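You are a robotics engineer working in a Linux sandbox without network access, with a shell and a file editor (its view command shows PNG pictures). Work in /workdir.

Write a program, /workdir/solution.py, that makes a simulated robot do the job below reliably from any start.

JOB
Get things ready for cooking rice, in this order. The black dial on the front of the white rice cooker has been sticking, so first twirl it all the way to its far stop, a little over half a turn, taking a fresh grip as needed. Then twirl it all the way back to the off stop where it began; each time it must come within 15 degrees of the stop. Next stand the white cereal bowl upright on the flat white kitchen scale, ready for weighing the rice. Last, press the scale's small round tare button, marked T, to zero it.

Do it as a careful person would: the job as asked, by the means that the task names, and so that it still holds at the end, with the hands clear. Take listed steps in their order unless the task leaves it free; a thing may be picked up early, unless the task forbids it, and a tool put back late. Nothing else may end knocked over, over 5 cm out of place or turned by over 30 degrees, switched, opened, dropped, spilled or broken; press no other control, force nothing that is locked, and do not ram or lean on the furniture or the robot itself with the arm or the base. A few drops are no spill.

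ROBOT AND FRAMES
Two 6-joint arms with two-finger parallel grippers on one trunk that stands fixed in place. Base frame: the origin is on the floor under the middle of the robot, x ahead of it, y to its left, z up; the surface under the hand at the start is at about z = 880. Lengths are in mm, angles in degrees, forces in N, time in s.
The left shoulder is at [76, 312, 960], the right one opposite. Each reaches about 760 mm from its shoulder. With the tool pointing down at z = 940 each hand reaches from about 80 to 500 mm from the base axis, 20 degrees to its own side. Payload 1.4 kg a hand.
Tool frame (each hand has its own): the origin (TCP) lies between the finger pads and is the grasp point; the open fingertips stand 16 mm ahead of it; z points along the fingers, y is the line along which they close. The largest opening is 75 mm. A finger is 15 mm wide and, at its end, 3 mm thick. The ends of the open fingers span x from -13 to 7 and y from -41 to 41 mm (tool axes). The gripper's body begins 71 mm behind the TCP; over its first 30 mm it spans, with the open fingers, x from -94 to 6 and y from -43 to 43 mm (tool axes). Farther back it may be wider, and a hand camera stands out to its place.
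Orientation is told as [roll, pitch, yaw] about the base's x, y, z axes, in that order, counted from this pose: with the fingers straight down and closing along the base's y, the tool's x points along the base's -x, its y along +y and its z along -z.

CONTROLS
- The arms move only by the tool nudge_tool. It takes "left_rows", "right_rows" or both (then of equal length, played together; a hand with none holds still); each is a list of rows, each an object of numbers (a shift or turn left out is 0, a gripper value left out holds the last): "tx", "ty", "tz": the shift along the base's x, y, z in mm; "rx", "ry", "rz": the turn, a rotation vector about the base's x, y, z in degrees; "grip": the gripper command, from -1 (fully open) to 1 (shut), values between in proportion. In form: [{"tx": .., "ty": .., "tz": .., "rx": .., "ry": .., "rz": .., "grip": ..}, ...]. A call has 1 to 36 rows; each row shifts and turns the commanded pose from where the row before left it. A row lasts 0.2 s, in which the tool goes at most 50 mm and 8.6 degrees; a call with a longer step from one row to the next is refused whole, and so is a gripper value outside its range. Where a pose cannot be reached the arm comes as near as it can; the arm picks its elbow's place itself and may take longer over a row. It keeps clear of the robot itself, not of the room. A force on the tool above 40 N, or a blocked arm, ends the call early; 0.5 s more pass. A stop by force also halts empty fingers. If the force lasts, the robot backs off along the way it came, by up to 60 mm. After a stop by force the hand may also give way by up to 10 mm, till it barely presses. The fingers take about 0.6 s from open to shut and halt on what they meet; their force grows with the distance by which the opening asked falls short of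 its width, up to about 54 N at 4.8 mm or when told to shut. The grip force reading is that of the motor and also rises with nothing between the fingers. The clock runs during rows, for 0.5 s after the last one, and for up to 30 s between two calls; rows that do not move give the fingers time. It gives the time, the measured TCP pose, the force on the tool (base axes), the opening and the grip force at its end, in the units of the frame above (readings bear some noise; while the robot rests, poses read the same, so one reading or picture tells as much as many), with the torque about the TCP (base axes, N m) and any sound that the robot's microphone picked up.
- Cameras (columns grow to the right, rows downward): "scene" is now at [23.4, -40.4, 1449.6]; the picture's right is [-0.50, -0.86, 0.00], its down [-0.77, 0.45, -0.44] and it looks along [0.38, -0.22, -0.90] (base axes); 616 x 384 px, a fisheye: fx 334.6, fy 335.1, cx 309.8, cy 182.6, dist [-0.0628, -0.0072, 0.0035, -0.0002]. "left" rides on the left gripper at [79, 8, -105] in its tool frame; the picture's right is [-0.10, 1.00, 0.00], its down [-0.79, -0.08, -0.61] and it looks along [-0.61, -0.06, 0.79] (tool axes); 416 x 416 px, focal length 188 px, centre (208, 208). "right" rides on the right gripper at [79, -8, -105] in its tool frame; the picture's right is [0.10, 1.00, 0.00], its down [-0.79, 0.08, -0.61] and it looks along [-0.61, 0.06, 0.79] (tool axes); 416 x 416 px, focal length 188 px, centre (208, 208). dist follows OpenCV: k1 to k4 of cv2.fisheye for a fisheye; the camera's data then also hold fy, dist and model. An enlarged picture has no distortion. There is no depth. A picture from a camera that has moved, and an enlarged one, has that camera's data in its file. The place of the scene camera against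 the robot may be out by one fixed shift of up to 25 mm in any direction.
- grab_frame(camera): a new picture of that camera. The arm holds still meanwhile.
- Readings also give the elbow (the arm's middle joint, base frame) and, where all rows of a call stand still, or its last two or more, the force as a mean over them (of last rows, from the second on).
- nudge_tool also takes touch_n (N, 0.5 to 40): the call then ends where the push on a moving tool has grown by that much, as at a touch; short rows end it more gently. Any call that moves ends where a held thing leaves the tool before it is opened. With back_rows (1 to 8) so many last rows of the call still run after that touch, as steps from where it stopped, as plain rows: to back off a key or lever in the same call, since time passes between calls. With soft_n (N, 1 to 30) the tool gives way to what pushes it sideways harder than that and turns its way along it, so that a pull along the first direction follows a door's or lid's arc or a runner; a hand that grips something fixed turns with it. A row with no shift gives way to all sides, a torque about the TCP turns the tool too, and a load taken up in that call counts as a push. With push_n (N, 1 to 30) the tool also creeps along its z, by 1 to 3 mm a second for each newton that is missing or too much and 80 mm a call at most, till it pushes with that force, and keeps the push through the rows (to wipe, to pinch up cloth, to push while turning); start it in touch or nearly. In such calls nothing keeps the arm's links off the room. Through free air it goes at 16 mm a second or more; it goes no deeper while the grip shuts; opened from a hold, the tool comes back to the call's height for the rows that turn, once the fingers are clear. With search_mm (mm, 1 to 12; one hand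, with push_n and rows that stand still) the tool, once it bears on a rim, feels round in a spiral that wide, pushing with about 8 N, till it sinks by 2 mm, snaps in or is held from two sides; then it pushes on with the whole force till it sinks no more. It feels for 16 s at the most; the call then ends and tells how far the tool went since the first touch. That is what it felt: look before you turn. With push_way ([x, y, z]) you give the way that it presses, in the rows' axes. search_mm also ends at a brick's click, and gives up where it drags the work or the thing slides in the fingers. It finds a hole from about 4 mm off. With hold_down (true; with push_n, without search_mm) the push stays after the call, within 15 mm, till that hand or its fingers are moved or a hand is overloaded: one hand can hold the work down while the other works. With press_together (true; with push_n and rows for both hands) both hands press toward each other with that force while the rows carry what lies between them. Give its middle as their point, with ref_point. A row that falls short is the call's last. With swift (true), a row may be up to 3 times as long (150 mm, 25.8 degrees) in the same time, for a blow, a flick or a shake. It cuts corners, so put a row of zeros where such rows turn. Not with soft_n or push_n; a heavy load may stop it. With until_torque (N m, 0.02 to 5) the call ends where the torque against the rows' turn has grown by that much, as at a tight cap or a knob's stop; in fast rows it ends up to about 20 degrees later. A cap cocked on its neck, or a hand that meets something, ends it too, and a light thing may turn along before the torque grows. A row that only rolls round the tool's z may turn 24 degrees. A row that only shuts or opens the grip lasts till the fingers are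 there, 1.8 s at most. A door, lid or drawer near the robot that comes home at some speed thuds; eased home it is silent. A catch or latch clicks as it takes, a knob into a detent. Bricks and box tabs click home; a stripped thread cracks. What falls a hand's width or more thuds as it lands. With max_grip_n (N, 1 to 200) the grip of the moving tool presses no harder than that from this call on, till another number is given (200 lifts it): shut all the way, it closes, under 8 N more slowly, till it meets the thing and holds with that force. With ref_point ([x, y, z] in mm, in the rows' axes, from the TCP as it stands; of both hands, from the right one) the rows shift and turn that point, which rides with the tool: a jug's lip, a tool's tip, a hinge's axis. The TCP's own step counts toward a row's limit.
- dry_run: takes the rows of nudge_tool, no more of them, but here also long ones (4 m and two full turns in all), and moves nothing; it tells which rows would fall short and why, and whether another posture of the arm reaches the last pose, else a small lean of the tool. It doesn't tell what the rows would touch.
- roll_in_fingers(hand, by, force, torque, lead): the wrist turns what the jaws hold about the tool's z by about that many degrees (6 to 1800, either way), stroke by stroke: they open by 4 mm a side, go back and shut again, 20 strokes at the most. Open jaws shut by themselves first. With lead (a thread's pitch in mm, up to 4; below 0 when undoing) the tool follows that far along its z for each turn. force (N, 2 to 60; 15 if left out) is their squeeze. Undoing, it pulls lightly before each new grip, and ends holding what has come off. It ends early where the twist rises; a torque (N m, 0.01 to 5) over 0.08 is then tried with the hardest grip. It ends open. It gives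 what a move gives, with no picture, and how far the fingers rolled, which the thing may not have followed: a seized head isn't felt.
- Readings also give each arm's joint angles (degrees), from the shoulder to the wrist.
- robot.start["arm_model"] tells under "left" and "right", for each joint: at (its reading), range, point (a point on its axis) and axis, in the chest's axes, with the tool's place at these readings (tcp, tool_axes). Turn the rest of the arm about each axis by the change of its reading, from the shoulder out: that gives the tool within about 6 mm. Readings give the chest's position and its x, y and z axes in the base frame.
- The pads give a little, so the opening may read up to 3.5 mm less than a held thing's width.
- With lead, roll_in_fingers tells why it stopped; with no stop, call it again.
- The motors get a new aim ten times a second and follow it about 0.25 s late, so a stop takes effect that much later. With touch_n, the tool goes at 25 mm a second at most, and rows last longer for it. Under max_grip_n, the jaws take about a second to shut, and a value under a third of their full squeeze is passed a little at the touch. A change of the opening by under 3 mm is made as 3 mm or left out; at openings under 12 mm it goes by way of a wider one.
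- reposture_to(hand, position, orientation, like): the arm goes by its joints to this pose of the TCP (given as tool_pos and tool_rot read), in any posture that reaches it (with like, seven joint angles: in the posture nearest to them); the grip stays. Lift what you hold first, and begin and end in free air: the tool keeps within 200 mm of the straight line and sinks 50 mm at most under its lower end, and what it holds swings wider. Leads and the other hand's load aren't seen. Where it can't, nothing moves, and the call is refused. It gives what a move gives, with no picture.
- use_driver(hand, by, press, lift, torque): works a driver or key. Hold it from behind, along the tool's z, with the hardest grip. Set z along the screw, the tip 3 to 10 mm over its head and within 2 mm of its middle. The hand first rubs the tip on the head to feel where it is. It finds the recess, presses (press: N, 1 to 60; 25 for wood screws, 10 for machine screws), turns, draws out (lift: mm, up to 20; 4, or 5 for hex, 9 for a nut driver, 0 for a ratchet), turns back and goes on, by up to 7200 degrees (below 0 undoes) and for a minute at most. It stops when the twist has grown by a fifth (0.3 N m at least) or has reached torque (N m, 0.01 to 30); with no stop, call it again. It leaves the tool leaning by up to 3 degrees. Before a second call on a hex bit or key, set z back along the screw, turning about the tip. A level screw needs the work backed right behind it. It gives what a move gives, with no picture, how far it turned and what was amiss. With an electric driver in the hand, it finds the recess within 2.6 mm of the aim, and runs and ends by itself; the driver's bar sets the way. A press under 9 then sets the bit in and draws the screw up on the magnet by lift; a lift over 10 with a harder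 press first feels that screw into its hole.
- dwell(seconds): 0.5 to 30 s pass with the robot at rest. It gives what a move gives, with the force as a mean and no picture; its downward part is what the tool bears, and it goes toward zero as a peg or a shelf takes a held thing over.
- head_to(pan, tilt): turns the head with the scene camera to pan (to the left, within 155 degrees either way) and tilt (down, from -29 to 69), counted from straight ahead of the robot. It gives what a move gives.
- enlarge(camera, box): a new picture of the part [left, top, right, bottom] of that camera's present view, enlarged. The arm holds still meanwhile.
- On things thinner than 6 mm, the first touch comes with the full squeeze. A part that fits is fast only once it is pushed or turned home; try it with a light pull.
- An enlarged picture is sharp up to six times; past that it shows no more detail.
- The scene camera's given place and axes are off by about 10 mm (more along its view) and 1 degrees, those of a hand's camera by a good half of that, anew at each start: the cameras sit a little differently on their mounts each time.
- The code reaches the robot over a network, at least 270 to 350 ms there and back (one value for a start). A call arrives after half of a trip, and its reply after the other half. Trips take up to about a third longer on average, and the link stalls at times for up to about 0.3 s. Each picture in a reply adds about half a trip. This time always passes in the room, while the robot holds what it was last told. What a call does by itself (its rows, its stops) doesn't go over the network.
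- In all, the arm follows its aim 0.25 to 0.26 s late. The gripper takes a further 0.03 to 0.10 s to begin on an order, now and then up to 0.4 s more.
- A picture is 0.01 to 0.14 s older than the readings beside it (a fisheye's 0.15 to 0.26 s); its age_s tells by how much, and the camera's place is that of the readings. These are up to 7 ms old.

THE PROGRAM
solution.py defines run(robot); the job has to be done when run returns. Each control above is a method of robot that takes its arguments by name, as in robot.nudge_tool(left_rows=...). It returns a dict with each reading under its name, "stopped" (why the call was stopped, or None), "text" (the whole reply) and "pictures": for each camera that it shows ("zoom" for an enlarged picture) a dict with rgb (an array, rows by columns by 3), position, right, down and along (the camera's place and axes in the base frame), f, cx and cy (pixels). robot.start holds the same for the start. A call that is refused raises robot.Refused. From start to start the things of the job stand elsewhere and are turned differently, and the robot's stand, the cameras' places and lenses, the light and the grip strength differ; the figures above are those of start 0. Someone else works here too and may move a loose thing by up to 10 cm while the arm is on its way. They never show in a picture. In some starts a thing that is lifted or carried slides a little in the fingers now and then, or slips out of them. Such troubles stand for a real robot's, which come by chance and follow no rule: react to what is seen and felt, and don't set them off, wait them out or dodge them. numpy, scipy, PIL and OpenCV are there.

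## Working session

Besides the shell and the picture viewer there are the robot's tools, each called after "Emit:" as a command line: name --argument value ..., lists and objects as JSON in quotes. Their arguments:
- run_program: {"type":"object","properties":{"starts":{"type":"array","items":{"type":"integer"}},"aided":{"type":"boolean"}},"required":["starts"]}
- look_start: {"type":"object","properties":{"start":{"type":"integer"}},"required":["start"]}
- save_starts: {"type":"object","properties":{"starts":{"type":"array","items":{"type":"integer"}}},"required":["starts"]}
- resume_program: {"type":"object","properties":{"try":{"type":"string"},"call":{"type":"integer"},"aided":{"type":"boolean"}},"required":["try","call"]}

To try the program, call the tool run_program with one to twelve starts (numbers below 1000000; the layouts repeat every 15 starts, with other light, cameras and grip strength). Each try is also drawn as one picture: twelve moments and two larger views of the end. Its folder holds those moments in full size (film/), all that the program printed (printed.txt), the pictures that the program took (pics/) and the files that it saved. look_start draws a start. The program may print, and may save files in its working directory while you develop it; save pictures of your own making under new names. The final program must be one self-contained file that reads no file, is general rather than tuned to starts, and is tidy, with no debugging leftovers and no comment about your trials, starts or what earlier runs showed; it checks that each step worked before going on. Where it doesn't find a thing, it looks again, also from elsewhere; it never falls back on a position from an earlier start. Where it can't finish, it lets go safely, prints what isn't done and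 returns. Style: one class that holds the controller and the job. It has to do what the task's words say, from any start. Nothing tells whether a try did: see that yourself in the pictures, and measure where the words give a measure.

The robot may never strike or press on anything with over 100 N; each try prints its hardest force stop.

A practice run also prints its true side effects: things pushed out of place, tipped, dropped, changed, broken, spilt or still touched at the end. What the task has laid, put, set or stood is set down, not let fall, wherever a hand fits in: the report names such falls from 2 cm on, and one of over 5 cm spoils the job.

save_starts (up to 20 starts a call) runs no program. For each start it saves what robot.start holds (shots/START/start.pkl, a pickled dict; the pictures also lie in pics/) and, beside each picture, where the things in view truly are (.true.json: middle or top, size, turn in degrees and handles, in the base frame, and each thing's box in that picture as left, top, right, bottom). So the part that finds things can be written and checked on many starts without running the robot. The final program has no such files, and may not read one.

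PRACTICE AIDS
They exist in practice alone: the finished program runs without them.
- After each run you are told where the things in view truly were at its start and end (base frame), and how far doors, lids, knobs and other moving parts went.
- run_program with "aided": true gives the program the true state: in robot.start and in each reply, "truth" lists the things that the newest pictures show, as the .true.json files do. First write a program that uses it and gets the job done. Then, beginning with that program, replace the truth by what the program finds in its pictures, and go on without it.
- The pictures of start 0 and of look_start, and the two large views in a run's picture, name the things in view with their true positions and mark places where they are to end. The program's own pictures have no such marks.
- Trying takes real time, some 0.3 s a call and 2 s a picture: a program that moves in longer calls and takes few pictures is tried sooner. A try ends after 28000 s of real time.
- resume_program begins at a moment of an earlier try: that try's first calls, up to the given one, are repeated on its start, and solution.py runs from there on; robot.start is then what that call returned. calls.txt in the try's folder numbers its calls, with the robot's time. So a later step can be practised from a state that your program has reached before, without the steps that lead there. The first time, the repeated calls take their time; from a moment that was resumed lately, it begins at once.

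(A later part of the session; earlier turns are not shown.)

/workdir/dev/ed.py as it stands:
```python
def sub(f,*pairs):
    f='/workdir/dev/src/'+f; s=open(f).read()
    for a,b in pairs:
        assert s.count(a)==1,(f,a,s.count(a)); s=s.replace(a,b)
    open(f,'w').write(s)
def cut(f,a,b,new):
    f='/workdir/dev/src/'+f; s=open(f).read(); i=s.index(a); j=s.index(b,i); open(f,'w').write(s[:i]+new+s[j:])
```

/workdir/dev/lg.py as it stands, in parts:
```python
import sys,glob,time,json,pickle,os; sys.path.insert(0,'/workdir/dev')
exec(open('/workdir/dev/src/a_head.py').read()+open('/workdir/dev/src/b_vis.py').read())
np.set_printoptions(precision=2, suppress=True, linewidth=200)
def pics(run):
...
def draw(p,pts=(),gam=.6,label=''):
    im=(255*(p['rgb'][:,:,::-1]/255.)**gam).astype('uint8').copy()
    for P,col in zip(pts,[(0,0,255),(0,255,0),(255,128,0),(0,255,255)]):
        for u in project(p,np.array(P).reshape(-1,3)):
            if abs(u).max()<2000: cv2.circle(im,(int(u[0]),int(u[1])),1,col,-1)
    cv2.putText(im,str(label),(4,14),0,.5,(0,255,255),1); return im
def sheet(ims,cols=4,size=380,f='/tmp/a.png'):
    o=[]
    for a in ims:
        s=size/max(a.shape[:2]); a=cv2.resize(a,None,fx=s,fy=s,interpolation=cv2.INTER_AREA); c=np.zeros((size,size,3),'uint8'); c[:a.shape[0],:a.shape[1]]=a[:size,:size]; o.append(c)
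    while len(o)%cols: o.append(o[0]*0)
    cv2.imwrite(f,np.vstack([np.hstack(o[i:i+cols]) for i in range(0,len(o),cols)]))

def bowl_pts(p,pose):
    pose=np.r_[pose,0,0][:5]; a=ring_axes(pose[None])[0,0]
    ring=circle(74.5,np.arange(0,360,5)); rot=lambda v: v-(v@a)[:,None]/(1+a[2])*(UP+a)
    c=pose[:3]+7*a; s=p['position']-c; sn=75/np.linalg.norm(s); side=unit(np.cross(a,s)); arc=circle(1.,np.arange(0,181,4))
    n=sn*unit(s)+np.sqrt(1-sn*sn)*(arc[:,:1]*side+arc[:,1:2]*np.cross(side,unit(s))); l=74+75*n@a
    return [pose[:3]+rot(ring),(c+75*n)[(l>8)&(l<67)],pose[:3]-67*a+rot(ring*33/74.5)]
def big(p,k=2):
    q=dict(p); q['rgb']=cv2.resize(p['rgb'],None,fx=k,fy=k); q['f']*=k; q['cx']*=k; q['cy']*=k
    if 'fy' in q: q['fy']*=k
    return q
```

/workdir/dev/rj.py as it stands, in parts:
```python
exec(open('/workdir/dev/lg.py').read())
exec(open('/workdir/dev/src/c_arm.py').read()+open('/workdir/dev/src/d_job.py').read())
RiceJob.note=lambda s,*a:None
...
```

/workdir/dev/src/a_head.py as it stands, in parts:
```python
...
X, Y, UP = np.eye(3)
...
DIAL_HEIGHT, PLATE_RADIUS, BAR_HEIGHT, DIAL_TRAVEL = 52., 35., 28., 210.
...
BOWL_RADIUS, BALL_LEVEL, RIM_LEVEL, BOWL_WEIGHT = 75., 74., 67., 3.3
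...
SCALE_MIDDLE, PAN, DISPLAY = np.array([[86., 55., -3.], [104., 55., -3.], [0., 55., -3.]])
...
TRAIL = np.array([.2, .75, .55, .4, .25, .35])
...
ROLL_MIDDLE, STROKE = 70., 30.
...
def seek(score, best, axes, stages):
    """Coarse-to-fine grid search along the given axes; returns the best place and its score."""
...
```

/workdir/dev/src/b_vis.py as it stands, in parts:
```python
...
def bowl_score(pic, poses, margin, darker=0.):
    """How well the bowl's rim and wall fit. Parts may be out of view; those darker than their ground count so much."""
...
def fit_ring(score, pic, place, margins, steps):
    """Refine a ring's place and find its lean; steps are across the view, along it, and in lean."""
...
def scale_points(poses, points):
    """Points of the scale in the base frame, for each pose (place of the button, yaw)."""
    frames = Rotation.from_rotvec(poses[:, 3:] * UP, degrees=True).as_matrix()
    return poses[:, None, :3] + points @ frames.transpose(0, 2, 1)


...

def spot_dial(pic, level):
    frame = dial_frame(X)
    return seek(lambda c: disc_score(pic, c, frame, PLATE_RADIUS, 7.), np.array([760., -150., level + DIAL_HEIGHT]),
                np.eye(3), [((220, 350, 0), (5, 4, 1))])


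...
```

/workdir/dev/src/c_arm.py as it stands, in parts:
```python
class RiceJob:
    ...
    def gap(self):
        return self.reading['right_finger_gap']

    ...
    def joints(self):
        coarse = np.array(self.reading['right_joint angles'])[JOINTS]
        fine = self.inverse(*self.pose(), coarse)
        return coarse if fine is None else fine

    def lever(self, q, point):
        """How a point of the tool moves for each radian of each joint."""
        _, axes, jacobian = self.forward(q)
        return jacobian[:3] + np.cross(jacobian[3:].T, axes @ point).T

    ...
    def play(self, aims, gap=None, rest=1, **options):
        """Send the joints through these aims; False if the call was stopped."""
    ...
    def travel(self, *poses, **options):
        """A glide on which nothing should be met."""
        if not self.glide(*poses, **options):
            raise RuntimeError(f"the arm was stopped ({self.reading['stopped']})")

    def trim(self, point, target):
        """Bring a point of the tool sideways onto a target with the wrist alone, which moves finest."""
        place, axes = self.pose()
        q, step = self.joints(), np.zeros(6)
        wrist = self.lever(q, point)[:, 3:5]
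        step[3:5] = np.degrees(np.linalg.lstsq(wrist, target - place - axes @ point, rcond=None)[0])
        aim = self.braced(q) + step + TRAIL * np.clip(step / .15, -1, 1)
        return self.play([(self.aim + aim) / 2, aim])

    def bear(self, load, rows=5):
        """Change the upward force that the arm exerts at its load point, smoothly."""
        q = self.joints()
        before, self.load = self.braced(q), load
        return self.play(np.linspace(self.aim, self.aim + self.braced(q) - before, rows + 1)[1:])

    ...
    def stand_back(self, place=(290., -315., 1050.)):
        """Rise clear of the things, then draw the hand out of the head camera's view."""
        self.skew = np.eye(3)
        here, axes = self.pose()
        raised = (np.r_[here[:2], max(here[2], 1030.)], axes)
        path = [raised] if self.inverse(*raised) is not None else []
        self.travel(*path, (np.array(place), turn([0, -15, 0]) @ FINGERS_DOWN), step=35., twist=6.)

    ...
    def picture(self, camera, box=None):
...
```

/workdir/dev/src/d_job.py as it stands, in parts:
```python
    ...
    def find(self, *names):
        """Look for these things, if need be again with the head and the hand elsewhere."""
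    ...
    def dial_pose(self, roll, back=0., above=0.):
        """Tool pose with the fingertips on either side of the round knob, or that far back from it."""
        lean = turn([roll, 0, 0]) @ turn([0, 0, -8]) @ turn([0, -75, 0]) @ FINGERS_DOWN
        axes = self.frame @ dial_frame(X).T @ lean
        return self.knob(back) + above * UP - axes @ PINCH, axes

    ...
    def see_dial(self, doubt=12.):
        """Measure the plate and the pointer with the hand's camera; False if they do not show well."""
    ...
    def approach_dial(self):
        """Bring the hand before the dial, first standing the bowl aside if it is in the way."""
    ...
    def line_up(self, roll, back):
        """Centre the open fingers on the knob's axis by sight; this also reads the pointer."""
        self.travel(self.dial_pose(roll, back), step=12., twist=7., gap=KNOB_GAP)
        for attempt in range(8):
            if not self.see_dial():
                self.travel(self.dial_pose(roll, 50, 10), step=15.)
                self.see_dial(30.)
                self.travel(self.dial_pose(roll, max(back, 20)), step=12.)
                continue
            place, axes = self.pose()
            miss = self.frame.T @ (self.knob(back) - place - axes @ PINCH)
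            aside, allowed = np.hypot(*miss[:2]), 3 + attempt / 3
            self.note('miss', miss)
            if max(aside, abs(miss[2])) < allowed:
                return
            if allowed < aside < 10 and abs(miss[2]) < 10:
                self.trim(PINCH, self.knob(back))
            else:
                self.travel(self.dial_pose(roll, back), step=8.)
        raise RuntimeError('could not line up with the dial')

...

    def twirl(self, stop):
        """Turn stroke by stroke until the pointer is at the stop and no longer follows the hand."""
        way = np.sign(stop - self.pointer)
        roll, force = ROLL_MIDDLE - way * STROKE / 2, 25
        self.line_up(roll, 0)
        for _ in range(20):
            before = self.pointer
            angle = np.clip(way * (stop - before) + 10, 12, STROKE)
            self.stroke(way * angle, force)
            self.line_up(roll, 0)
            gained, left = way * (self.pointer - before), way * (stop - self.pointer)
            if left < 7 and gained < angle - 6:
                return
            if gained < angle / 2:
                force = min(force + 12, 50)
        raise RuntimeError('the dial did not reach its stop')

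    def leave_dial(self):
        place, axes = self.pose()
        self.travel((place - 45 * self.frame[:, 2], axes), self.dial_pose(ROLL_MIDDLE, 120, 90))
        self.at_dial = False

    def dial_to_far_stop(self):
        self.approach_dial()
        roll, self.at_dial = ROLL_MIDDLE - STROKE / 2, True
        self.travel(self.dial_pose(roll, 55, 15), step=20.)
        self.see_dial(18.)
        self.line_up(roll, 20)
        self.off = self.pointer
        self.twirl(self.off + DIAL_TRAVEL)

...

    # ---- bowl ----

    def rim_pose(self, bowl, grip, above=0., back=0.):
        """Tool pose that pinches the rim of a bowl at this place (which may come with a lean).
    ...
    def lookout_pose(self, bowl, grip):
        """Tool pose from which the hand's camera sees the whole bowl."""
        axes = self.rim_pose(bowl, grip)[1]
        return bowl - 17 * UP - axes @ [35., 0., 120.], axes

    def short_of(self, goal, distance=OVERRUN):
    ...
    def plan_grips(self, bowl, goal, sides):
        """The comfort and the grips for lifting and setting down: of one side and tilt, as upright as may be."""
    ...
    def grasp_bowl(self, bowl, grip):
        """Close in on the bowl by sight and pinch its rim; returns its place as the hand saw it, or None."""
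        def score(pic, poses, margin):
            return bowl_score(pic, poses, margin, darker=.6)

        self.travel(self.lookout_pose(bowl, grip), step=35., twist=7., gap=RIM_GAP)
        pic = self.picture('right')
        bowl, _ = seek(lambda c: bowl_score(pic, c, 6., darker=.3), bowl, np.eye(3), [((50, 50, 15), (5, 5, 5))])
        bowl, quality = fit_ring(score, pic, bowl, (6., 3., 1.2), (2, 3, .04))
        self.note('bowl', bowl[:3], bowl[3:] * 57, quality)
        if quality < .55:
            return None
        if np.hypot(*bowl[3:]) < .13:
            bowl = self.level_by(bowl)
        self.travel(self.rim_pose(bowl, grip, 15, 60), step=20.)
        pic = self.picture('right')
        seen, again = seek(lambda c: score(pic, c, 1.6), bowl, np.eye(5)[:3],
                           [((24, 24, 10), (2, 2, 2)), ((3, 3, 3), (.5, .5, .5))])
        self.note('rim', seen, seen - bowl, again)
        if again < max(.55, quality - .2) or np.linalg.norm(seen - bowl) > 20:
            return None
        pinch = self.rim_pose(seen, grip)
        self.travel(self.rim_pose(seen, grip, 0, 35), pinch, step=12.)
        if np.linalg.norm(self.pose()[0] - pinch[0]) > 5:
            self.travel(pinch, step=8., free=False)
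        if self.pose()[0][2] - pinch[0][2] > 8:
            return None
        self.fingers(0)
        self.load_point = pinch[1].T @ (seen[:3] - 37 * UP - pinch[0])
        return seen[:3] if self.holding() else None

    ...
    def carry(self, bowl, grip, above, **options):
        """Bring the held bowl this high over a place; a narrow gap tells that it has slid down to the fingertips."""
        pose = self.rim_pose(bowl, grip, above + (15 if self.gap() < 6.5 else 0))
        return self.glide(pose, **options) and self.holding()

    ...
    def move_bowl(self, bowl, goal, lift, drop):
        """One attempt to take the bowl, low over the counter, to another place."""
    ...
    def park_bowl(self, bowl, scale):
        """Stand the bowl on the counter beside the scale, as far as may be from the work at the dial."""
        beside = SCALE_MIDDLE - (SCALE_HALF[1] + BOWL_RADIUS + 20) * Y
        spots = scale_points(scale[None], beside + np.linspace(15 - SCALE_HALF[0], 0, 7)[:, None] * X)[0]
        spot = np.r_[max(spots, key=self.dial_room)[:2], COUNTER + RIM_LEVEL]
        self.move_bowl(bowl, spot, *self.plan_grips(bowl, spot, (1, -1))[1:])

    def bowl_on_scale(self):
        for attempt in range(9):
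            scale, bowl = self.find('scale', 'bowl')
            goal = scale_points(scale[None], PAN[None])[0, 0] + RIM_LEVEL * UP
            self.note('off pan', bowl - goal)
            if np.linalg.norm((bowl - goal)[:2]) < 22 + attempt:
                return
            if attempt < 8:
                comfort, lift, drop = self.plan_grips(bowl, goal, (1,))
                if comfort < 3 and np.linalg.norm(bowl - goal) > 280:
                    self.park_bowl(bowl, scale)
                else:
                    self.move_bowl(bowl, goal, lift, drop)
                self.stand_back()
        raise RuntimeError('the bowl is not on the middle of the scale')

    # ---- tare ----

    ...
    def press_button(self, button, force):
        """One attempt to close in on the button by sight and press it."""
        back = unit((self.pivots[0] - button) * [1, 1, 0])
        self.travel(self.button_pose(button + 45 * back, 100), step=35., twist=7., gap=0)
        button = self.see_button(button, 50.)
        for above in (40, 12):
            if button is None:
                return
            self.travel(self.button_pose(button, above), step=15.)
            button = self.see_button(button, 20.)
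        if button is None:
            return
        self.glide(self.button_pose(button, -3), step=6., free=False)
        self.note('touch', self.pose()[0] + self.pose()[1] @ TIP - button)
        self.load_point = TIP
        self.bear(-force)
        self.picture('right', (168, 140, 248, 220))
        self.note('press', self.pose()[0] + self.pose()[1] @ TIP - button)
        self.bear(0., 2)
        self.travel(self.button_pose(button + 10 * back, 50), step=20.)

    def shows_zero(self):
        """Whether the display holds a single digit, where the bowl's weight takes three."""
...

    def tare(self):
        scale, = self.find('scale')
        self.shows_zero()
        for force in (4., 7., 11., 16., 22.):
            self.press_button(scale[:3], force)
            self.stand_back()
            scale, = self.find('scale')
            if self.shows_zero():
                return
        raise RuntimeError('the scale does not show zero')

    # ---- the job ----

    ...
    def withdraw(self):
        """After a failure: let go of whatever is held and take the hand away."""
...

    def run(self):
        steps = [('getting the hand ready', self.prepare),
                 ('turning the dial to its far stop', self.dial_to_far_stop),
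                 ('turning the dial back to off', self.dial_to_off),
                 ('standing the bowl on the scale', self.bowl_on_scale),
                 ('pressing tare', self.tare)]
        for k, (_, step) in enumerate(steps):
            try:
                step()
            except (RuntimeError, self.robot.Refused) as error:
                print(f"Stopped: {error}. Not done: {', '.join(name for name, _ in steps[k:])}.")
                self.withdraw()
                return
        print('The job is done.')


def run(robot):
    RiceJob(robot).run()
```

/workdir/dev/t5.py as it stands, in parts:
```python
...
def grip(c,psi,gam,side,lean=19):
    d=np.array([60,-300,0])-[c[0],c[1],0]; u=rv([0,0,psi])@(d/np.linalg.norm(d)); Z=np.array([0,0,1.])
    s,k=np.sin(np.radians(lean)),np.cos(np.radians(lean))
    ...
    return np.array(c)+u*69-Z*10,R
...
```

```bash
cd /workdir; tail -n 95 runs/015_start7/log.txt | sed 's/  */ /g' | cut -c1-175
```

```text
#41 turned 30.00
 .42 t79 p [777.8, -242.8, 940.4] lag [ 0.03 0.06 0.19 -0.46 0.09 0.27] F [-1.5, 0.1, 0.0] M [-0.02, -0.05, 0.06] gap 43.90 0.10
 .43 t81 p [776.0, -244.1, 936.0] lag [ 0.15 -0.97 0.48 0.42 0.03 -0.29] F [4.2, 0.9, -1.6] M [0.06, -0.14, 0.05] gap 43.90 0.00
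 glide err [-0.1 -0.06 -3.21] [-0.11 0.26 -0.15] q [ 0. 61. 61. -20. 83. 55.]
#44 dial [ 798.35 -243.9 939.22] 0.73 0.73 [57.16 -1.46 3.69] pointer 53.50 0.65
#44 miss [ 3.63 -0.81 0.98]
 .45 t83 p [776.4, -243.7, 936.8] lag [ 0.02 -0.1 0.06 -0.89 -0.3 0.06] F [-4.3, -0.3, -1.5] M [0.02, 0.0, -0.02] gap 43.90 0.20
#46 dial [ 797.59 -244.41 938.83] 0.74 0.69 [57.18 -1.06 3.48] pointer 54.00 0.63
#46 miss [ 2.49 0.25 -0.26]
 .47 t86 p [777.0, -243.6, 939.9] lag [ 0.06 0.04 0.33 -0.04 0.28 -0.03] F [-2.9, -0.2, -0.3] M [0.07, -0.15, 0.04] gap 33.00 21.90
HEAR 48 click
 .48 t89 p [775.8, -243.6, 940.3] lag [-0.17 1.3 -0.07 -1.64 0.22 1.55] F [-10.3, 0.3, 1.2] M [-0.15, -0.19, -0.1] gap 32.90 20.80
 glide err [-1.2 0.85 0.61] [-1.09 0.46 0.56] q [ -3. 66. 61. -31. 74. 84.]
#48 turned 30.00
 .49 t90 p [776.0, -243.3, 940.0] lag [-0.06 0.04 0.06 -0.3 -0.19 0.04] F [-0.2, -0.5, -1.6] M [-0.02, -0.07, 0.06] gap 43.90 0.00
 .50 t93 p [777.7, -244.1, 939.9] lag [ 0.13 -1.1 0.66 -0.79 -0.1 -0.05] F [2.0, -0.4, -3.2] M [0.04, -0.06, 0.05] gap 43.90 0.00
 glide err [ 1.71 -0.23 0.58] [-0.36 0.3 -0.21] q [ 0. 61. 59. -19. 84. 55.]
#51 dial [ 797.99 -243.93 939.74] 0.75 0.73 [57.19 -1.04 3.35] pointer 79.50 0.64
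#51 miss [ 0.48 -0.73 -1.29]
 .52 t96 p [778.4, -244.9, 942.4] lag [ 0.03 0.07 0.3 -0.19 -0.15 -0.07] F [-0.1, 0.4, 0.7] M [0.0, -0.11, 0.06] gap 33.10 22.70
 .53 t98 p [777.7, -246.0, 941.3] lag [-0.19 1.1 0.34 -1.4 -0.27 0.97] F [-6.1, -0.5, 1.6] M [-0.07, -0.07, -0.03] gap 33.10 22.30
 glide err [-0.69 -0.17 -0.97] [-0.57 0.63 0.05] q [ -3. 66. 60. -29. 75. 84.]
#53 turned 30.00
 .54 t100 p [778.4, -245.9, 942.1] lag [-0.11 0.03 0.04 0.06 -0.5 -0.09] F [-2.5, -0.8, -1.1] M [0.02, 0.01, 0.02] gap 44.20 0.00
 .55 t102 p [779.2, -243.1, 946.3] lag [ 0.16 -1.02 0.69 0.22 0.21 -0.23] F [2.6, -0.4, -2.9] M [0.03, -0.04, 0.05] gap 44.20 0.00
 glide err [2.8 0.3 6.03] [-0.12 -0.8 0.02] q [ 0. 61. 59. -19. 83. 55.]
#56 dial [ 797.68 -244.28 939.84] 0.76 0.77 [57.21 -0.61 3.06] pointer 109.00 0.65
#56 miss [-5.85 0.77 -3.45]
 .57 t104 p [779.0, -243.5, 944.9] lag [-0.06 0.01 0.62 0.3 -0.16 -0.03] F [-1.1, 0.0, -0.7] M [0.03, -0.04, 0.02] gap 44.20 0.10
#58 dial [ 797.54 -244.51 939.04] 0.77 0.76 [57.21 -0.58 3.16] pointer 109.00 0.67
#58 miss [-5.07 0.53 -3.33]
 .59 t106 p [778.4, -243.4, 944.0] lag [-0.02 0.04 0.67 0.01 0.01 -0.05] F [-3.9, 0.5, -1.0] M [-0.04, -0.06, 0.05] gap 44.20 0.10
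#60 dial [ 797.77 -244.88 938.91] 0.77 0.72 [57.21 -0.2 3.22] pointer 110.00 0.69
#60 miss [-4.16 1.04 -2.43]
 .61 t108 p [778.2, -245.0, 943.3] lag [0.07 0.07 0.02 1.09 0.23 0.03] F [-3.0, -0.7, -1.1] M [0.03, -0.05, 0.03] gap 44.20 0.10
#62 dial [ 797.97 -245.21 938.74] 0.77 0.69 [57.22 -0.44 3.08] pointer 109.00 0.66
#62 miss [-3.57 -0.34 -1.99]
 .63 t111 p [778.3, -245.6, 942.2] lag [ 0.02 -0.16 0.69 -1.19 -0.07 0.26] F [1.9, -0.1, -0.1] M [0.07, -0.14, 0.1] gap 35.20 23.80
HEAR 64 click
 .64 t114 p [777.2, -246.8, 940.8] lag [-0.17 1.01 0.27 -0.86 -0.11 1.18] F [-7.7, -0.9, 0.7] M [0.0, -0.47, 0.06] gap 34.90 21.60
 glide err [-1.1 -0.06 -1.31] [-0.76 0.27 0.23] q [ -3. 65. 59. -25. 74. 83.]
#64 turned 30.00
 .65 t115 p [777.6, -246.8, 941.9] lag [-0.07 0.12 -0. -0.1 -0.35 -0.16] F [2.7, -0.7, -1.6] M [-0.04, 0.03, 0.08] gap 43.90 0.10
 .66 t118 p [778.6, -244.2, 944.3] lag [ 0.15 -0.98 1.59 0.19 0.26 -0.42] F [5.7, 0.0, -1.7] M [0.05, -0.08, 0.05] gap 43.90 0.10
 glide err [2.23 0.7 4.93] [ 0.07 -0.59 0.05] q [ -0. 61. 59. -19. 83. 55.]
#67 dial [ 797.87 -244.11 939.17] 0.77 0.75 [57.2 -0.52 3.29] pointer 138.00 0.65
#67 miss [-4.51 -0.38 -2.6 ]
 .68 t120 p [777.7, -243.7, 943.1] lag [ 0.02 0.06 0.33 0.39 -0.21 -0.04] F [-3.4, 0.2, -1.6] M [0.02, -0.06, 0.0] gap 43.90 0.10
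#69 dial [ 797.26 -244.45 938.78] 0.76 0.74 [57.21 0.22 3.25] pointer 137.00 0.64
#69 miss [-3.55 0.61 -2.24]
 .70 t122 p [778.0, -244.8, 943.8] lag [ 0.08 -0. 0.34 0.86 0.24 0.04] F [-3.4, 0.3, -1.6] M [0.01, -0.05, 0.0] gap 43.90 0.00
#71 dial [ 797.85 -245.27 939.12] 0.77 0.73 [57.22 -0.34 2.95] pointer 137.50 0.63
#71 miss [-3.85 0.22 -1.94]
 .72 t124 p [778.1, -245.1, 945.2] lag [ 0.05 0.03 0.67 0.24 0.15 -0.06] F [-3.0, -0.4, -1.7] M [-0.01, -0.13, -0.04] gap 44.10 0.20
#73 dial [ 797.78 -245.62 939.2 ] 0.78 0.76 [57.22 -0.33 2.98] pointer 138.00 0.71
#73 miss [-5.08 0.28 -2.16]
 .74 t126 p [777.5, -245.0, 943.5] lag [-0.03 -0.01 0.34 0.56 0.07 -0. ] F [-2.3, 0.1, -1.2] M [-0.01, -0.08, 0.0] gap 43.90 0.00
#75 dial [ 797.87 -245.76 939.33] 0.77 0.75 [57.22 -0.59 2.88] pointer 138.00 0.62
#75 miss [-3.11 0.47 -1.34]
 .76 t128 p [776.8, -245.6, 941.5] lag [-0.03 0.04 0.26 -1.13 -0.31 0.18] F [-4.7, 0.1, 0.2] M [0.06, -0.26, 0.07] gap 35.50 23.60
 .77 t131 p [775.9, -246.4, 940.4] lag [-0.28 1.23 0.29 -1.29 -0.49 1.92] F [0.3, -0.3, 0.4] M [-0.18, -0.23, 0.13] gap 35.50 22.60
 glide err [-0.9 0.33 -0.87] [-1.51 0.28 0.08] q [ -3. 65. 59. -25. 72. 83.]
#77 turned 30.00
 .78 t133 p [777.3, -247.5, 941.8] lag [-0.1 0.06 0.03 0.05 -0.92 -0.59] F [0.5, 0.4, -0.6] M [0.05, 0.09, 0.03] gap 44.50 0.10
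 .79 t135 p [777.7, -244.4, 945.2] lag [ 0.08 -0.68 1.03 0.48 0.04 -0.52] F [8.1, 0.1, -2.0] M [0.05, 0.01, -0.01] gap 44.50 0.00
 glide err [1.42 1. 5.16] [ 0.12 -0.6 -0.12] q [ -0. 61. 59. -18. 83. 55.]
#80 dial [ 797.72 -244.23 939.51] 0.77 0.74 [57.21 -0.42 3.16] pointer 164.50 0.69
#80 miss [-5.05 -0.5 -1.87]
 .81 t137 p [777.4, -244.5, 945.4] lag [ 0.08 -0.01 0.71 0.23 -0.05 0.06] F [-3.4, 0.0, -1.1] M [0.03, -0.07, -0.02] gap 44.50 0.20
#82 dial [ 797.59 -244.77 938.94] 0.78 0.76 [57.23 0.06 2.76] pointer 165.50 0.70
#82 miss [-5.63 0.06 -1.68]
 .83 t139 p [777.4, -245.4, 945.5] lag [ 0.07 -0. 0.51 0.72 0.13 -0.07] F [-1.0, -0.7, -1.4] M [0.0, -0.11, 0.01] gap 44.50 0.10
#84 dial [ 797.68 -245.63 938.89] 0.78 0.74 [57.23 -0.06 2.84] pointer 164.50 0.69
#84 miss [-5.69 -0.02 -1.59]
 .85 t141 p [777.4, -246.3, 945.5] lag [ 0.06 -0.03 0.63 0.57 0.12 0.06] F [-2.8, -0.2, -1.2] M [0.02, -0.11, 0.01] gap 44.50 0.10
#86 dial [ 797.87 -246.74 939.24] 0.78 0.76 [57.23 -0.52 2.82] pointer 165.00 0.69
#86 miss [-5.23 0.1 -1.36]
 .87 t143 p [777.0, -246.5, 945.5] lag [ 0.02 0.01 0.79 -0.04 0.26 -0.05] F [-7.0, 0.0, -1.2] M [0.01, -0.12, 0.02] gap 44.50 0.10
#88 dial [ 798.01 -246.96 938.91] 0.77 0.76 [57.23 -0.17 2.92] pointer 165.50 0.71
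#88 miss [-5.44 0.17 -0.81]
 .89 t145 p [777.0, -246.6, 946.5] lag [-0.11 0.09 0.68 0.19 -0.1 -0.04] F [-5.7, -0.6, -2.2] M [0.03, -0.14, 0.04] gap 44.50 0.10
#90 dial [ 797.67 -245.84 938.96] 0.78 0.76 [57.22 -0.15 2.95] pointer 166.00 0.70
#90 miss [-6.24 -1.13 -1.18]
 .91 t147 p [776.2, -245.7, 946.2] lag [-0.06 0.03 0.59 0.42 -0.39 0.05] F [-5.5, 0.1, -1.5] M [-0.02, -0.02, 0.0] gap 44.50 0.10
#92 dial [ 797.87 -244.4 938.95] 0.78 0.77 [57.23 -0.35 2.91] pointer 165.00 0.70
#92 miss [-5.85 -1.69 -0.13]
 .93 t149 p [775.1, -245.2, 946.8] lag [ 0. 0.11 0.71 -0.09 -0.35 0.02] F [-0.1, 0.6, -0.9] M [0.02, -0.1, 0.03] gap 44.50 0.50
#94 dial [ 798.25 -244.73 939.19] 0.78 0.77 [57.23 -0.17 2.82] pointer 166.00 0.69
#94 miss [-6.09 -0.79 1.38]
 .95 t151 p [775.1, -246.3, 947.1] lag [-0.01 0.02 0.49 0.54 -0.08 0.03] F [-3.9, 0.2, -0.9] M [0.03, -0.07, 0.04] gap 44.50 0.00
 .96 t153 p [775.2, -247.0, 947.5] lag [ 0.08 -0.05 0.26 -0.3 0.11 0.06] F [-4.6, 0.0, -1.7] M [0.03, -0.12, -0.01] gap 44.50 0.50
 .97 t156 p [659.3, -244.1, 1033.0] lag [-0.51 -0.42 1.19 -0.21 -1.23 0.19] F [6.1, 0.9, -0.2] M [-0.02, 0.08, -0.02] gap 44.50 0.00
 glide err [2.5 0.55 9.01] [-0.04 -1.13 -0.68] q [ -2. 29. 101. -31. 78. 70.]
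 .98 t160 p [290.0, -314.9, 1058.8] lag [ 0.84 -1.13 2.93 -1.37 1.36 0.35] F [0.9, -0.8, 1.1] M [0.05, -0.06, -0.04] gap 44.50 0.00
 glide err [0. 0.1 8.8] [ 0.87 -0.3 0.34] q [ -4. -11. 95. 80. 88. -4.]
```

```bash
cd /workdir; for r in 4 7 12 13 14 23; do echo == $r; grep -E 'STOP| bowl \[| rim \[|off pan|sank|touch|press|digits| plan ' runs/015_start$r/log.txt | sed 's/  */ /g' | cut -c1-120;  grep -E '^ +\.' runs/015_start$r/log.txt | awk '$NF>30 && $(NF-1)<20 && $(NF-1)>0.5 {printf "%s:%s ", $1, $(NF-1)}'; echo; done
```

```text
== 4
#5 plan [ 564.67 -143.68 947. ] [447.15 -88.53 947. ] 14.00 ((45, 35), (45, 35))
#7 bowl [ 550.99 -143.76 944.97] [-0.57 1.71] 0.94
#9 rim [ 550.52 -143.86 944.64 0. 0. ] [ 0.5 -3. -0.5 0. 0. ] 0.94
#17 sank 1.80
#119 off pan [-119.46 -176.93 -18. ]
#119 plan [443.82 -87.46 947. ] [563.28 89.47 965. ] 14.00 ((45, 42), (45, 42))
#121 bowl [432.51 -90.98 945.55] [0.57 1.14] 0.87
#123 rim [433.4 -90.21 946.24 0. 0. ] [ 0. -1. -0.5 0. 0. ] 0.84
#131 sank 1.90
#135 off pan [ 0.88 -5.31 0. ]
#138 digits 49.00
#148 touch [1.75 1.05 3.48]
#150 press [1.06 0.71 0.67]
#156 digits 28.50
.11:9.80 .12:9.80 .13:9.80 .14:9.80 .15:9.80 .16:9.80 .17:9.80 .125:9.60 .126:9.60 .127:9.60 .128:9.60 .129:9.60 .130:9.40 .131:9.40 
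== 7
#5 plan [ 548.34 -175.49 947. ] [ 476.52 -113. 947. ] 14.00 ((45, 35), (45, 35))
#7 bowl [ 562.22 -149.05 955.87] [-2.85 2.28] 0.94
#9 rim [ 560.01 -142.68 953.21 0. 0. ] [ 2. 3. -1. 0. 0.] 0.93
#17 sank 1.40
.11:9.20 .12:9.20 .13:9.20 .14:9.20 .15:9.20 .16:9.20 .17:9.20 
== 12
#5 plan [ 515.38 -152.03 947. ] [421.15 -83.79 947. ] 14.00 ((45, 35), (45, 35))
#7 bowl [ 533.35 -162.83 936.39] [1.14 3.42] 0.98
#9 rim [ 536.87 -157.75 939.06 0. 0. ] [ 1.5 -1. 0.5 0. 0. ] 0.95
#17 sank 2.30
#117 off pan [-118.91 -182.39 -18. ]
#117 plan [415.24 -86.18 947. ] [534.15 96.21 965. ] 14.00 ((45, 35), (45, 35))
#119 bowl [ 433.57 -101.2 935.89] [1.14 4.56] 0.89
#121 rim [ 455.67 -117.3 925.78 0. 0. ] [ 20. -24.5 -13. 0. 0. ] 0.37
#124 off pan [-134.39 -263.26 -18. ]
#124 plan [ 399.76 -167.04 947. ] [534.15 96.21 965. ] 14.00 ((45, 35), (45, 35))
#126 bowl [ 416.47 -178.81 935.5 ] [1.14 2.85] 0.99
#128 rim [ 422.56 -175.57 937.09 0. 0. ] [ 4. -2. -0.5 0. 0. ] 0.93
#136 sank 3.10
#140 off pan [ 1.93 -0.86 0. ]
#143 digits 48.50
#153 touch [ 2.93 -1.14 2.47]
#155 press [ 2.67 -1.38 0.57]
#161 digits 28.50
.11:9.60 .12:9.60 .13:9.60 .14:9.60 .15:9.60 .16:9.60 .17:9.30 .130:11.00 .131:11.00 .132:11.00 .133:11.00 .134:11.00 .135:11.00 .136:11.00 
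== 13
#5 plan [ 557.82 -210.68 947. ] [445.51 -77.78 947. ] 14.00 ((45, 35), (45, 35))
#7 bowl [ 559.29 -226.28 949.72] [-1.14 0.57] 0.99
#9 rim [ 556.46 -224.86 948.61 0. 0. ] [-1. 0.5 0. 0. 0. ] 0.96
#17 sank 2.80
#123 off pan [-110.91 -188.75 -18. ]
#123 plan [447.61 -86.53 947. ] [558.51 102.22 965. ] 14.00 ((45, 42), (45, 42))
#125 bowl [ 445.42 -100.39 948.52] [-0.57 1.14] 0.87
#127 rim [ 443.58 -100.2 950.15 0. 0. ] [-1. -1.5 1.5 0. 0. ] 0.84
#135 sank 1.50
#139 off pan [ 9.6 -8.24 0. ]
#142 digits 48.50
#152 touch [-0.15 0.39 1.11]
#154 press [-0.6 -0.04 -0.11]
#160 digits 28.50
.11:9.80 .12:9.80 .13:9.80 .14:9.80 .15:9.80 .16:9.50 .17:9.20 .129:9.80 .130:9.80 .131:2.90 .132:2.70 .133:2.70 .134:2.70 .135:2.70 
== 14
#5 plan [ 541.71 -172.95 947. ] [440.87 -88.7 947. ] 14.00 ((45, 35), (45, 35))
#7 bowl [ 543.17 -174.84 955.76] [-2.28 0. ] 0.99
#9 rim [ 538.72 -174.84 954.76 0. 0. ] [-1. 0. 1. 0. 0.] 0.97
#17 sank 2.10
#125 off pan [-122.96 -187.68 -18. ]
#125 plan [430.91 -96.37 947. ] [553.87 91.3 965. ] 14.00 ((45, 35), (30, 35))
#127 bowl [428.66 -96.78 956.66] [-1.14 0.57] 0.90
#129 rim [424.98 -95.94 957.61 0. 0. ] [-2. 0. 1.5 0. 0. ] 0.87
#137 sank 3.00
#141 off pan [-0.69 -6.06 0. ]
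#144 digits 48.50
#154 touch [ 0.61 -0.5 1.26]
#156 press [ 0.08 -0.7 -0.25]
#162 digits 28.50
.11:4.50 .12:4.50 .13:4.50 .14:4.50 .15:4.50 .16:4.50 .17:4.50 .131:10.10 .132:10.10 .133:10.10 .134:10.10 .135:10.10 .136:10.10 .137:10.10 
== 23
#5 plan [ 480.79 -293.07 947. ] [ 514.15 -145.75 947. ] 14.00 ((45, 25), (45, 25))
#7 bowl [ 452.98 -285.52 950.46] [-0.57 -1.14] 0.98
#9 rim [ 448.52 -288.94 950.51 0. 0. ] [-3.5 -1.5 0. 0. 0. ] 0.97
#17 sank 1.90
#129 off pan [-115.99 -181.37 -18. ]
#129 plan [ 511.16 -147.12 947. ] [627.15 34.25 965. ] 14.00 ((45, 50), (45, 50))
#131 bowl [ 481.56 -145.09 955.92] [-6.84 -2.85] 0.73
#133 rim [ 458.08 -154.83 950.86 0. 0. ] [-14.5 -6. 0. 0. 0. ] 0.65
#141 sank 1.60
#145 off pan [32.81 -0.8 0. ]
#145 plan [657.91 33.22 965. ] [625.09 34.03 965. ] 5.73 ((45, 56), (45, 56))
#147 bowl [629.47 34.4 973.05] [-0. 0.] 0.67
#149 rim [628.47 32.9 970.55 0. 0. ] [-1. -1.5 -2.5 0. 0. ] 0.77
#157 sank 1.60
#161 off pan [-7.77 -7.5 0. ]
#164 digits 48.50
#174 touch [0.62 0.63 0.16]
#176 press [ 0.52 -0.17 -0.84]
#182 digits 28.50
.11:9.90 .12:9.90 .13:9.90 .14:9.50 .15:9.50 .16:9.10 .17:9.10 .135:4.60 .136:4.60 .137:4.60 .138:4.60 .139:4.60 .140:4.60 .141:4.60 .151:4.90 .152:4.90 .153:4.60 .154:4.60 .155:4.60 .156:4.60 .157:4.60 
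```

```bash
cd /workdir; cat > /tmp/s.py <<'E'
exec(open('/workdir/dev/lg.py').read())
def score(pic, poses, margin): return bowl_score(pic, poses, margin, darker=.6)
ims=[]
for run,k,b0 in (('015_start23',131,[511.16,-147.12,947]),('014_start8',124,[487.2,-122.8,947]),('015_start23',147,[657.9,33.2,965])):
    pic=pics(run)[k]
    b,_=seek(lambda c: bowl_score(pic, c, 6., darker=.3), np.array(b0), np.eye(3), [((50, 50, 15), (5, 5, 5))])
    r,q=fit_ring(score, pic, b, (6., 3., 1.2), (2, 3, .04)); print(b,r,q)
    ims.append(draw(big(pic,3),bowl_pts(pic,r)[:2],1,run)[150:700,350:950])
    for ms,d in (((3.,1.2),.6),((4,2,1.2),.3),((4,2,1.2),0),((3,1.5),0)):
        b,_=seek(lambda c: bowl_score(pic, c, 4., darker=d), np.array(b0), np.eye(3), [((50, 50, 15), (4, 4, 4))])
        r2,q2=fit_ring(lambda p,c,m:bowl_score(p,c,m,d), pic, b, ms, (2, 3, .04)); print('  ',ms,d,b,r2,q2,score(pic,r2[None],1.2))
    ims.append(draw(big(pic,3),bowl_pts(pic,r2)[:2],1,run)[150:700,350:950])
sheet(ims[::2]+ims[1::2],3,520)
E
python3 /tmp/s.py
```

```text
[ 476.16 -147.12  962.  ] [ 481.56 -145.08  955.92   -0.12   -0.05] 0.7276106876992128
   (3.0, 1.2) 0.6 [ 483.16 -143.12  947.  ] [ 483.41 -139.72  948.57   -0.01    0.  ] 0.8046143744109339 [0.8]
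   (4, 2, 1.2) 0.3 [ 483.16 -143.12  947.  ] [ 483.11 -140.34  948.87   -0.01    0.  ] 0.7499440041522288 [0.8]
   (4, 2, 1.2) 0 [ 483.16 -143.12  947.  ] [ 481.06 -144.92  956.02   -0.12   -0.05] 0.7032542601512198 [0.73]
   (3, 1.5) 0 [ 483.16 -143.12  947.  ] [ 481.25 -146.14  957.43   -0.1    -0.03] 0.7366096650995277 [0.71]
[ 457.2 -142.8  962. ] [ 472.8  -135.6   953.81   -0.08   -0.06] 0.6860726412565035
   (3.0, 1.2) 0.6 [ 471.2 -134.8  947. ] [ 470.68 -134.91  948.13    0.02   -0.01] 0.782195971050213 [0.78]
   (4, 2, 1.2) 0.3 [ 459.2 -146.8  963. ] [ 467.84 -139.72  955.71   -0.08   -0.04] 0.6833669962274503 [0.69]
   (4, 2, 1.2) 0 [ 459.2 -146.8  963. ] [ 467.84 -139.72  955.71   -0.08   -0.04] 0.6746070872066057 [0.69]
   (3, 1.5) 0 [ 459.2 -146.8  963. ] [ 468.59 -139.21  955.64   -0.08   -0.04] 0.705025931341598 [0.68]
[622.9  28.2 980. ] [629.46  34.38 973.05  -0.     0.  ] 0.67235498439108
   (3.0, 1.2) 0.6 [633.9  45.2 969. ] [632.49  38.17 971.24   0.    -0.01] 0.6942081597554874 [0.69]
   (4, 2, 1.2) 0.3 [625.9  37.2 973. ] [626.72  31.04 974.53   0.03   0.  ] 0.629739141443973 [0.66]
   (4, 2, 1.2) 0 [625.9  37.2 973. ] [626.33  30.24 982.67   0.02  -0.13] 0.5629254805777782 [0.62]
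   (3, 1.5) 0 [625.9  37.2 973. ] [628.94  32.66 973.66   0.02   0.  ] 0.609184985153963 [0.66]
```

View /tmp/a.png

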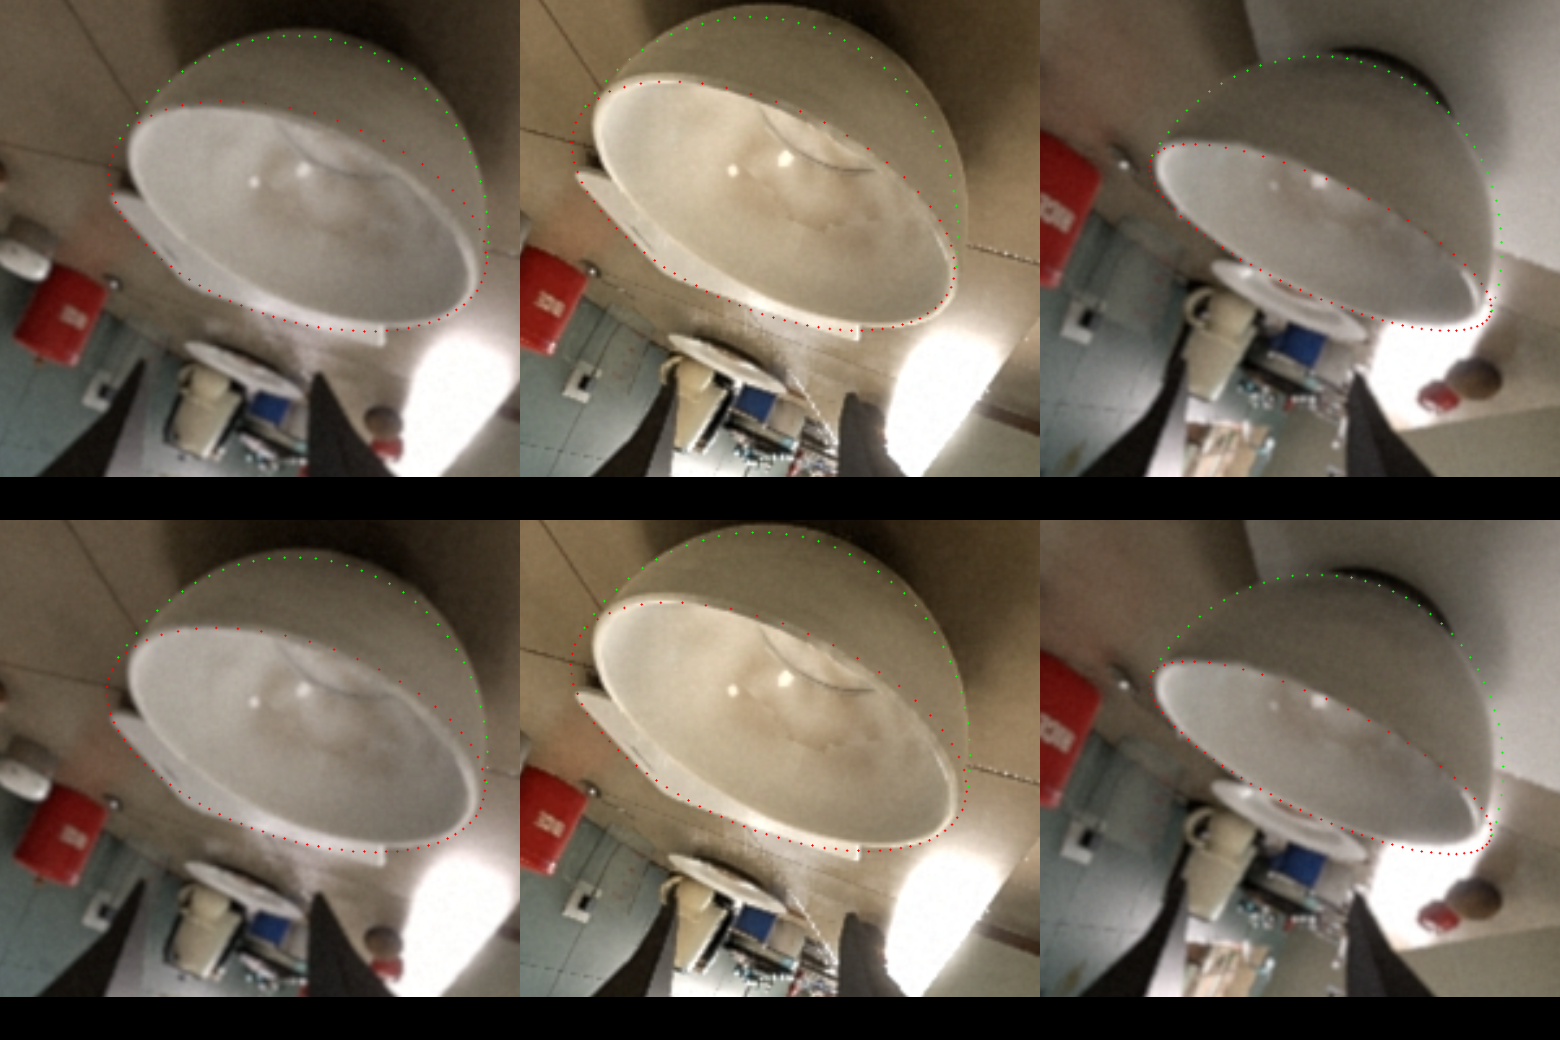

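```bash
cd /workdir; cat > /tmp/e.py <<'E'
exec(open('/workdir/dev/ed.py').read())
cut('c_arm.py',"        q, step = self.joints(), np.zeros(6)\n","    def bear(","""        q, aim, wrist = self.joints(), self.aim.copy(), slice(3, 5)
        step = np.degrees(np.linalg.lstsq(self.lever(q, point)[:, wrist], target - place - axes @ point, rcond=None)[0])
        aim[wrist] = q[wrist] + step + TRAIL[wrist] * np.clip(step / .15, -1, 1)
        return self.play([(self.aim + aim) / 2, aim])

""")
sub('c_arm.py',("        self.at_dial = False\n","        self.at_dial = False\n        self.pinched = 0.\n"))
sub('b_vis.py',("def spot_dial(",'''def fit_bowl(pic, guess):
    """Pose of the bowl in a close picture. Several heights are tried, as the scale behind it may pass for its rim."""
    def score(pic, poses, margin):
        return bowl_score(pic, poses, margin, darker=.6)

    places = [seek(lambda c: score(pic, c, 4.), guess + height * UP, np.eye(3), [((52, 52, 0), (4, 4, 1))])[0]
              for height in range(-18, 19, 6)]
    return max((fit_ring(score, pic, place, margins, (2, 3, .04)) for place in places
                for margins in ((3., 1.2), (8., 3., 1.2))), key=lambda pair: pair[1])


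def spot_dial('''))
sub('d_job.py',("3 + attempt / 3","3 + attempt / 2"),
("if allowed < aside < 10 and abs(miss[2]) < 10:","if allowed < aside < 10 and abs(miss[2]) < 10 and attempt % 3 < 2:"),
('''        """Tool pose from which the hand's camera sees the whole bowl."""
        axes = self.rim_pose(bowl, grip)[1]
        return bowl - 17 * UP - axes @ [35., 0., 120.], axes
''','''        """Tool pose from which the hand's camera sees the whole bowl, as steeply as the arm's reach allows."""
        for tilt in np.linspace(min(grip[1], 32), grip[1], 4):
            axes = self.rim_pose(bowl, (grip[0], tilt))[1]
            pose = bowl - 17 * UP - axes @ [35., 0., 120.], axes
            if self.comfort(pose) > 14:
                break
        return pose
'''),
('''        def score(pic, poses, margin):
            return bowl_score(pic, poses, margin, darker=.6)

''',''),
('''        pic = self.picture('right')
        bowl, _ = seek(lambda c: bowl_score(pic, c, 6., darker=.3), bowl, np.eye(3), [((50, 50, 15), (5, 5, 5))])
        bowl, quality = fit_ring(score, pic, bowl, (6., 3., 1.2), (2, 3, .04))
''','''        bowl, quality = fit_bowl(self.picture('right'), bowl)
'''),
("seek(lambda c: score(pic, c, 1.6), bowl,","seek(lambda c: bowl_score(pic, c, 1.6, darker=.6), bowl,"),
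("        self.load_point = pinch[1].T @","        self.pinched, self.load_point = self.gap(), pinch[1].T @"),
("a narrow gap tells that it has slid down to the fingertips","a narrower gap tells that it has slid and hangs lower"),
("(15 if self.gap() < 6.5 else 0)","(15 if self.gap() < self.pinched - 2.5 else 0)"))
cut('d_job.py','    def dial_to_far_stop','    # ---- bowl ----','''    def reach_dial(self):
        if not self.at_dial:
            self.approach_dial()
            self.at_dial = True
            self.travel(self.dial_pose(ROLL_MIDDLE - STROKE / 2, 55, 15), step=20.)
            self.see_dial(18.)
            self.line_up(ROLL_MIDDLE - STROKE / 2, 20)

    def dial_to_far_stop(self):
        self.reach_dial()
        if self.off is None:
            self.off = self.pointer
        self.twirl(self.off + DIAL_TRAVEL, 1)

    def dial_to_off(self):
        self.reach_dial()
        self.twirl(self.off, -1)
        self.leave_dial()
        self.stand_back()

''')
sub('d_job.py',("    def twirl(self, stop):","    def twirl(self, stop, way):"),("        way = np.sign(stop - self.pointer)\n",""))
cut('d_job.py','    def bowl_on_scale','    # ---- tare ----','''    def bowl_on_scale(self, allowed=22.):
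        """Move the bowl until the head sees it on the middle of the pan; returns the scale's pose."""
        for attempt in range(7):
            scale, bowl = self.find('scale', 'bowl')
            goal = scale_points(scale[None], PAN[None])[0, 0] + RIM_LEVEL * UP
            self.note('off pan', bowl - goal)
            if np.linalg.norm((bowl - goal)[:2]) < max(allowed, 18 + 3 * attempt):
                return scale
            if attempt < 6:
                comfort, lift, drop = self.plan_grips(bowl, goal, (1,))
                if comfort < 3 and np.linalg.norm(bowl - goal) > 280:
                    self.park_bowl(bowl, scale)
                else:
                    self.move_bowl(bowl, goal, lift, drop)
                self.stand_back()
        raise RuntimeError('the bowl is not on the middle of the scale')

''')
cut('d_job.py','    def tare(self)','    # ---- the job ----','''    def tare(self):
        """Press, harder each time, until the scale shows zero with the bowl still on it."""
        scale = self.bowl_on_scale(allowed=42.)
        for force in (4., 7., 11., 16., 22.):
            self.press_button(scale[:3], force)
            self.stand_back()
            scale = self.bowl_on_scale(allowed=42.)
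            if self.shows_zero():
                return
        raise RuntimeError('the scale does not show zero')

''')
sub('d_job.py',("""        self.picture('right', (168, 140, 248, 220))
""",""))
cut('d_job.py','    def run(self)','\n\ndef run(robot)','''    def attempt(self, step):
        """Do a step, beginning it anew after a failure; False if it fails three times."""
        for _ in range(3):
            try:
                step()
                return True
            except (RuntimeError, self.robot.Refused) as error:
                print(f'Trouble: {error}.')
                self.note('TROUBLE', error)
                self.withdraw()
        return False

    def run(self):
        steps = [('getting the hand ready', self.prepare),
                 ('turning the dial to its far stop', self.dial_to_far_stop),
                 ('turning the dial back to off', self.dial_to_off),
                 ('standing the bowl on the scale', self.bowl_on_scale),
                 ('pressing tare', self.tare)]
        for k, (_, step) in enumerate(steps):
            if not self.attempt(step):
                print(f"Not done: {', '.join(name for name, _ in steps[k:])}.")
                return
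        print('The job is done.')
''')
E
python3 /tmp/e.py; sh dev/mk.sh
cat > dev/b2.sh <<'E'
for d in "$@"; do f=/workdir/runs/$d/log.txt; echo "== $d dialpics $(grep -c ' dial \[' $f) strokes $(grep -c turned $f) maxF $(grep -E '^ +\.' $f | sed 's/.* F \[//;s/\].*//' | awk -F, '{m=sqrt($1*$1+$2*$2+$3*$3); if(m>M)M=m} END{printf "%.0f",M}')"; grep -E 'STOP|TROUB|Error| bowl \[| rim \[|off pan|digits| plan |HEAR.*(thud|crack)' $f | sed 's/  */ /g;s/ 0\. 0\. *\]/]/g' | awk '/ plan /{sub(/\[.*\]/,"")} {printf "%s | ", $0}' | cut -c1-1100;  grep -E '^ +\.' $f | awk '$NF>30 && $(NF-1)<20 && $(NF-1)>0.5 && $(NF-1)!=l {printf "%s:%s ", $1, $(NF-1); l=$(NF-1)}'; echo; done
E
cat > /tmp/s.py <<'E'
exec(open('/workdir/dev/lg.py').read())
for run,k,b0 in (('015_start23',131,[511.16,-147.12,947]),('014_start8',124,[487.2,-122.8,947]),('015_start23',147,[657.9,33.2,965]),('014_start7',152,[606,96.5,965]),('014_start7',133,[476.8,-134,947])):
    pic=pics(run)[k]; t=time.time(); print(fit_bowl(pic,np.array(b0,float)),time.time()-t)
E
python3 /tmp/s.py
```

```text
(array([ 483.36, -140.26,  948.81,   -0.01,    0.  ]), np.float64(0.8050892497805152)) 1.5407938957214355
(array([ 470.79, -134.44,  947.65,    0.02,   -0.01]), np.float64(0.7828400785328257)) 1.5602009296417236
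(array([632.86,  38.3 , 971.17,  -0.  ,  -0.01]), np.float64(0.6969224439733851)) 1.6061091423034668
(array([614.16, 126.94, 976.12,  -0.06,  -0.01]), np.float64(0.8046560925623645)) 1.4180357456207275
(array([ 486.45, -108.32,  955.75,   -0.06,    0.03]), np.float64(0.8522897216531241)) 1.6295549869537354
```

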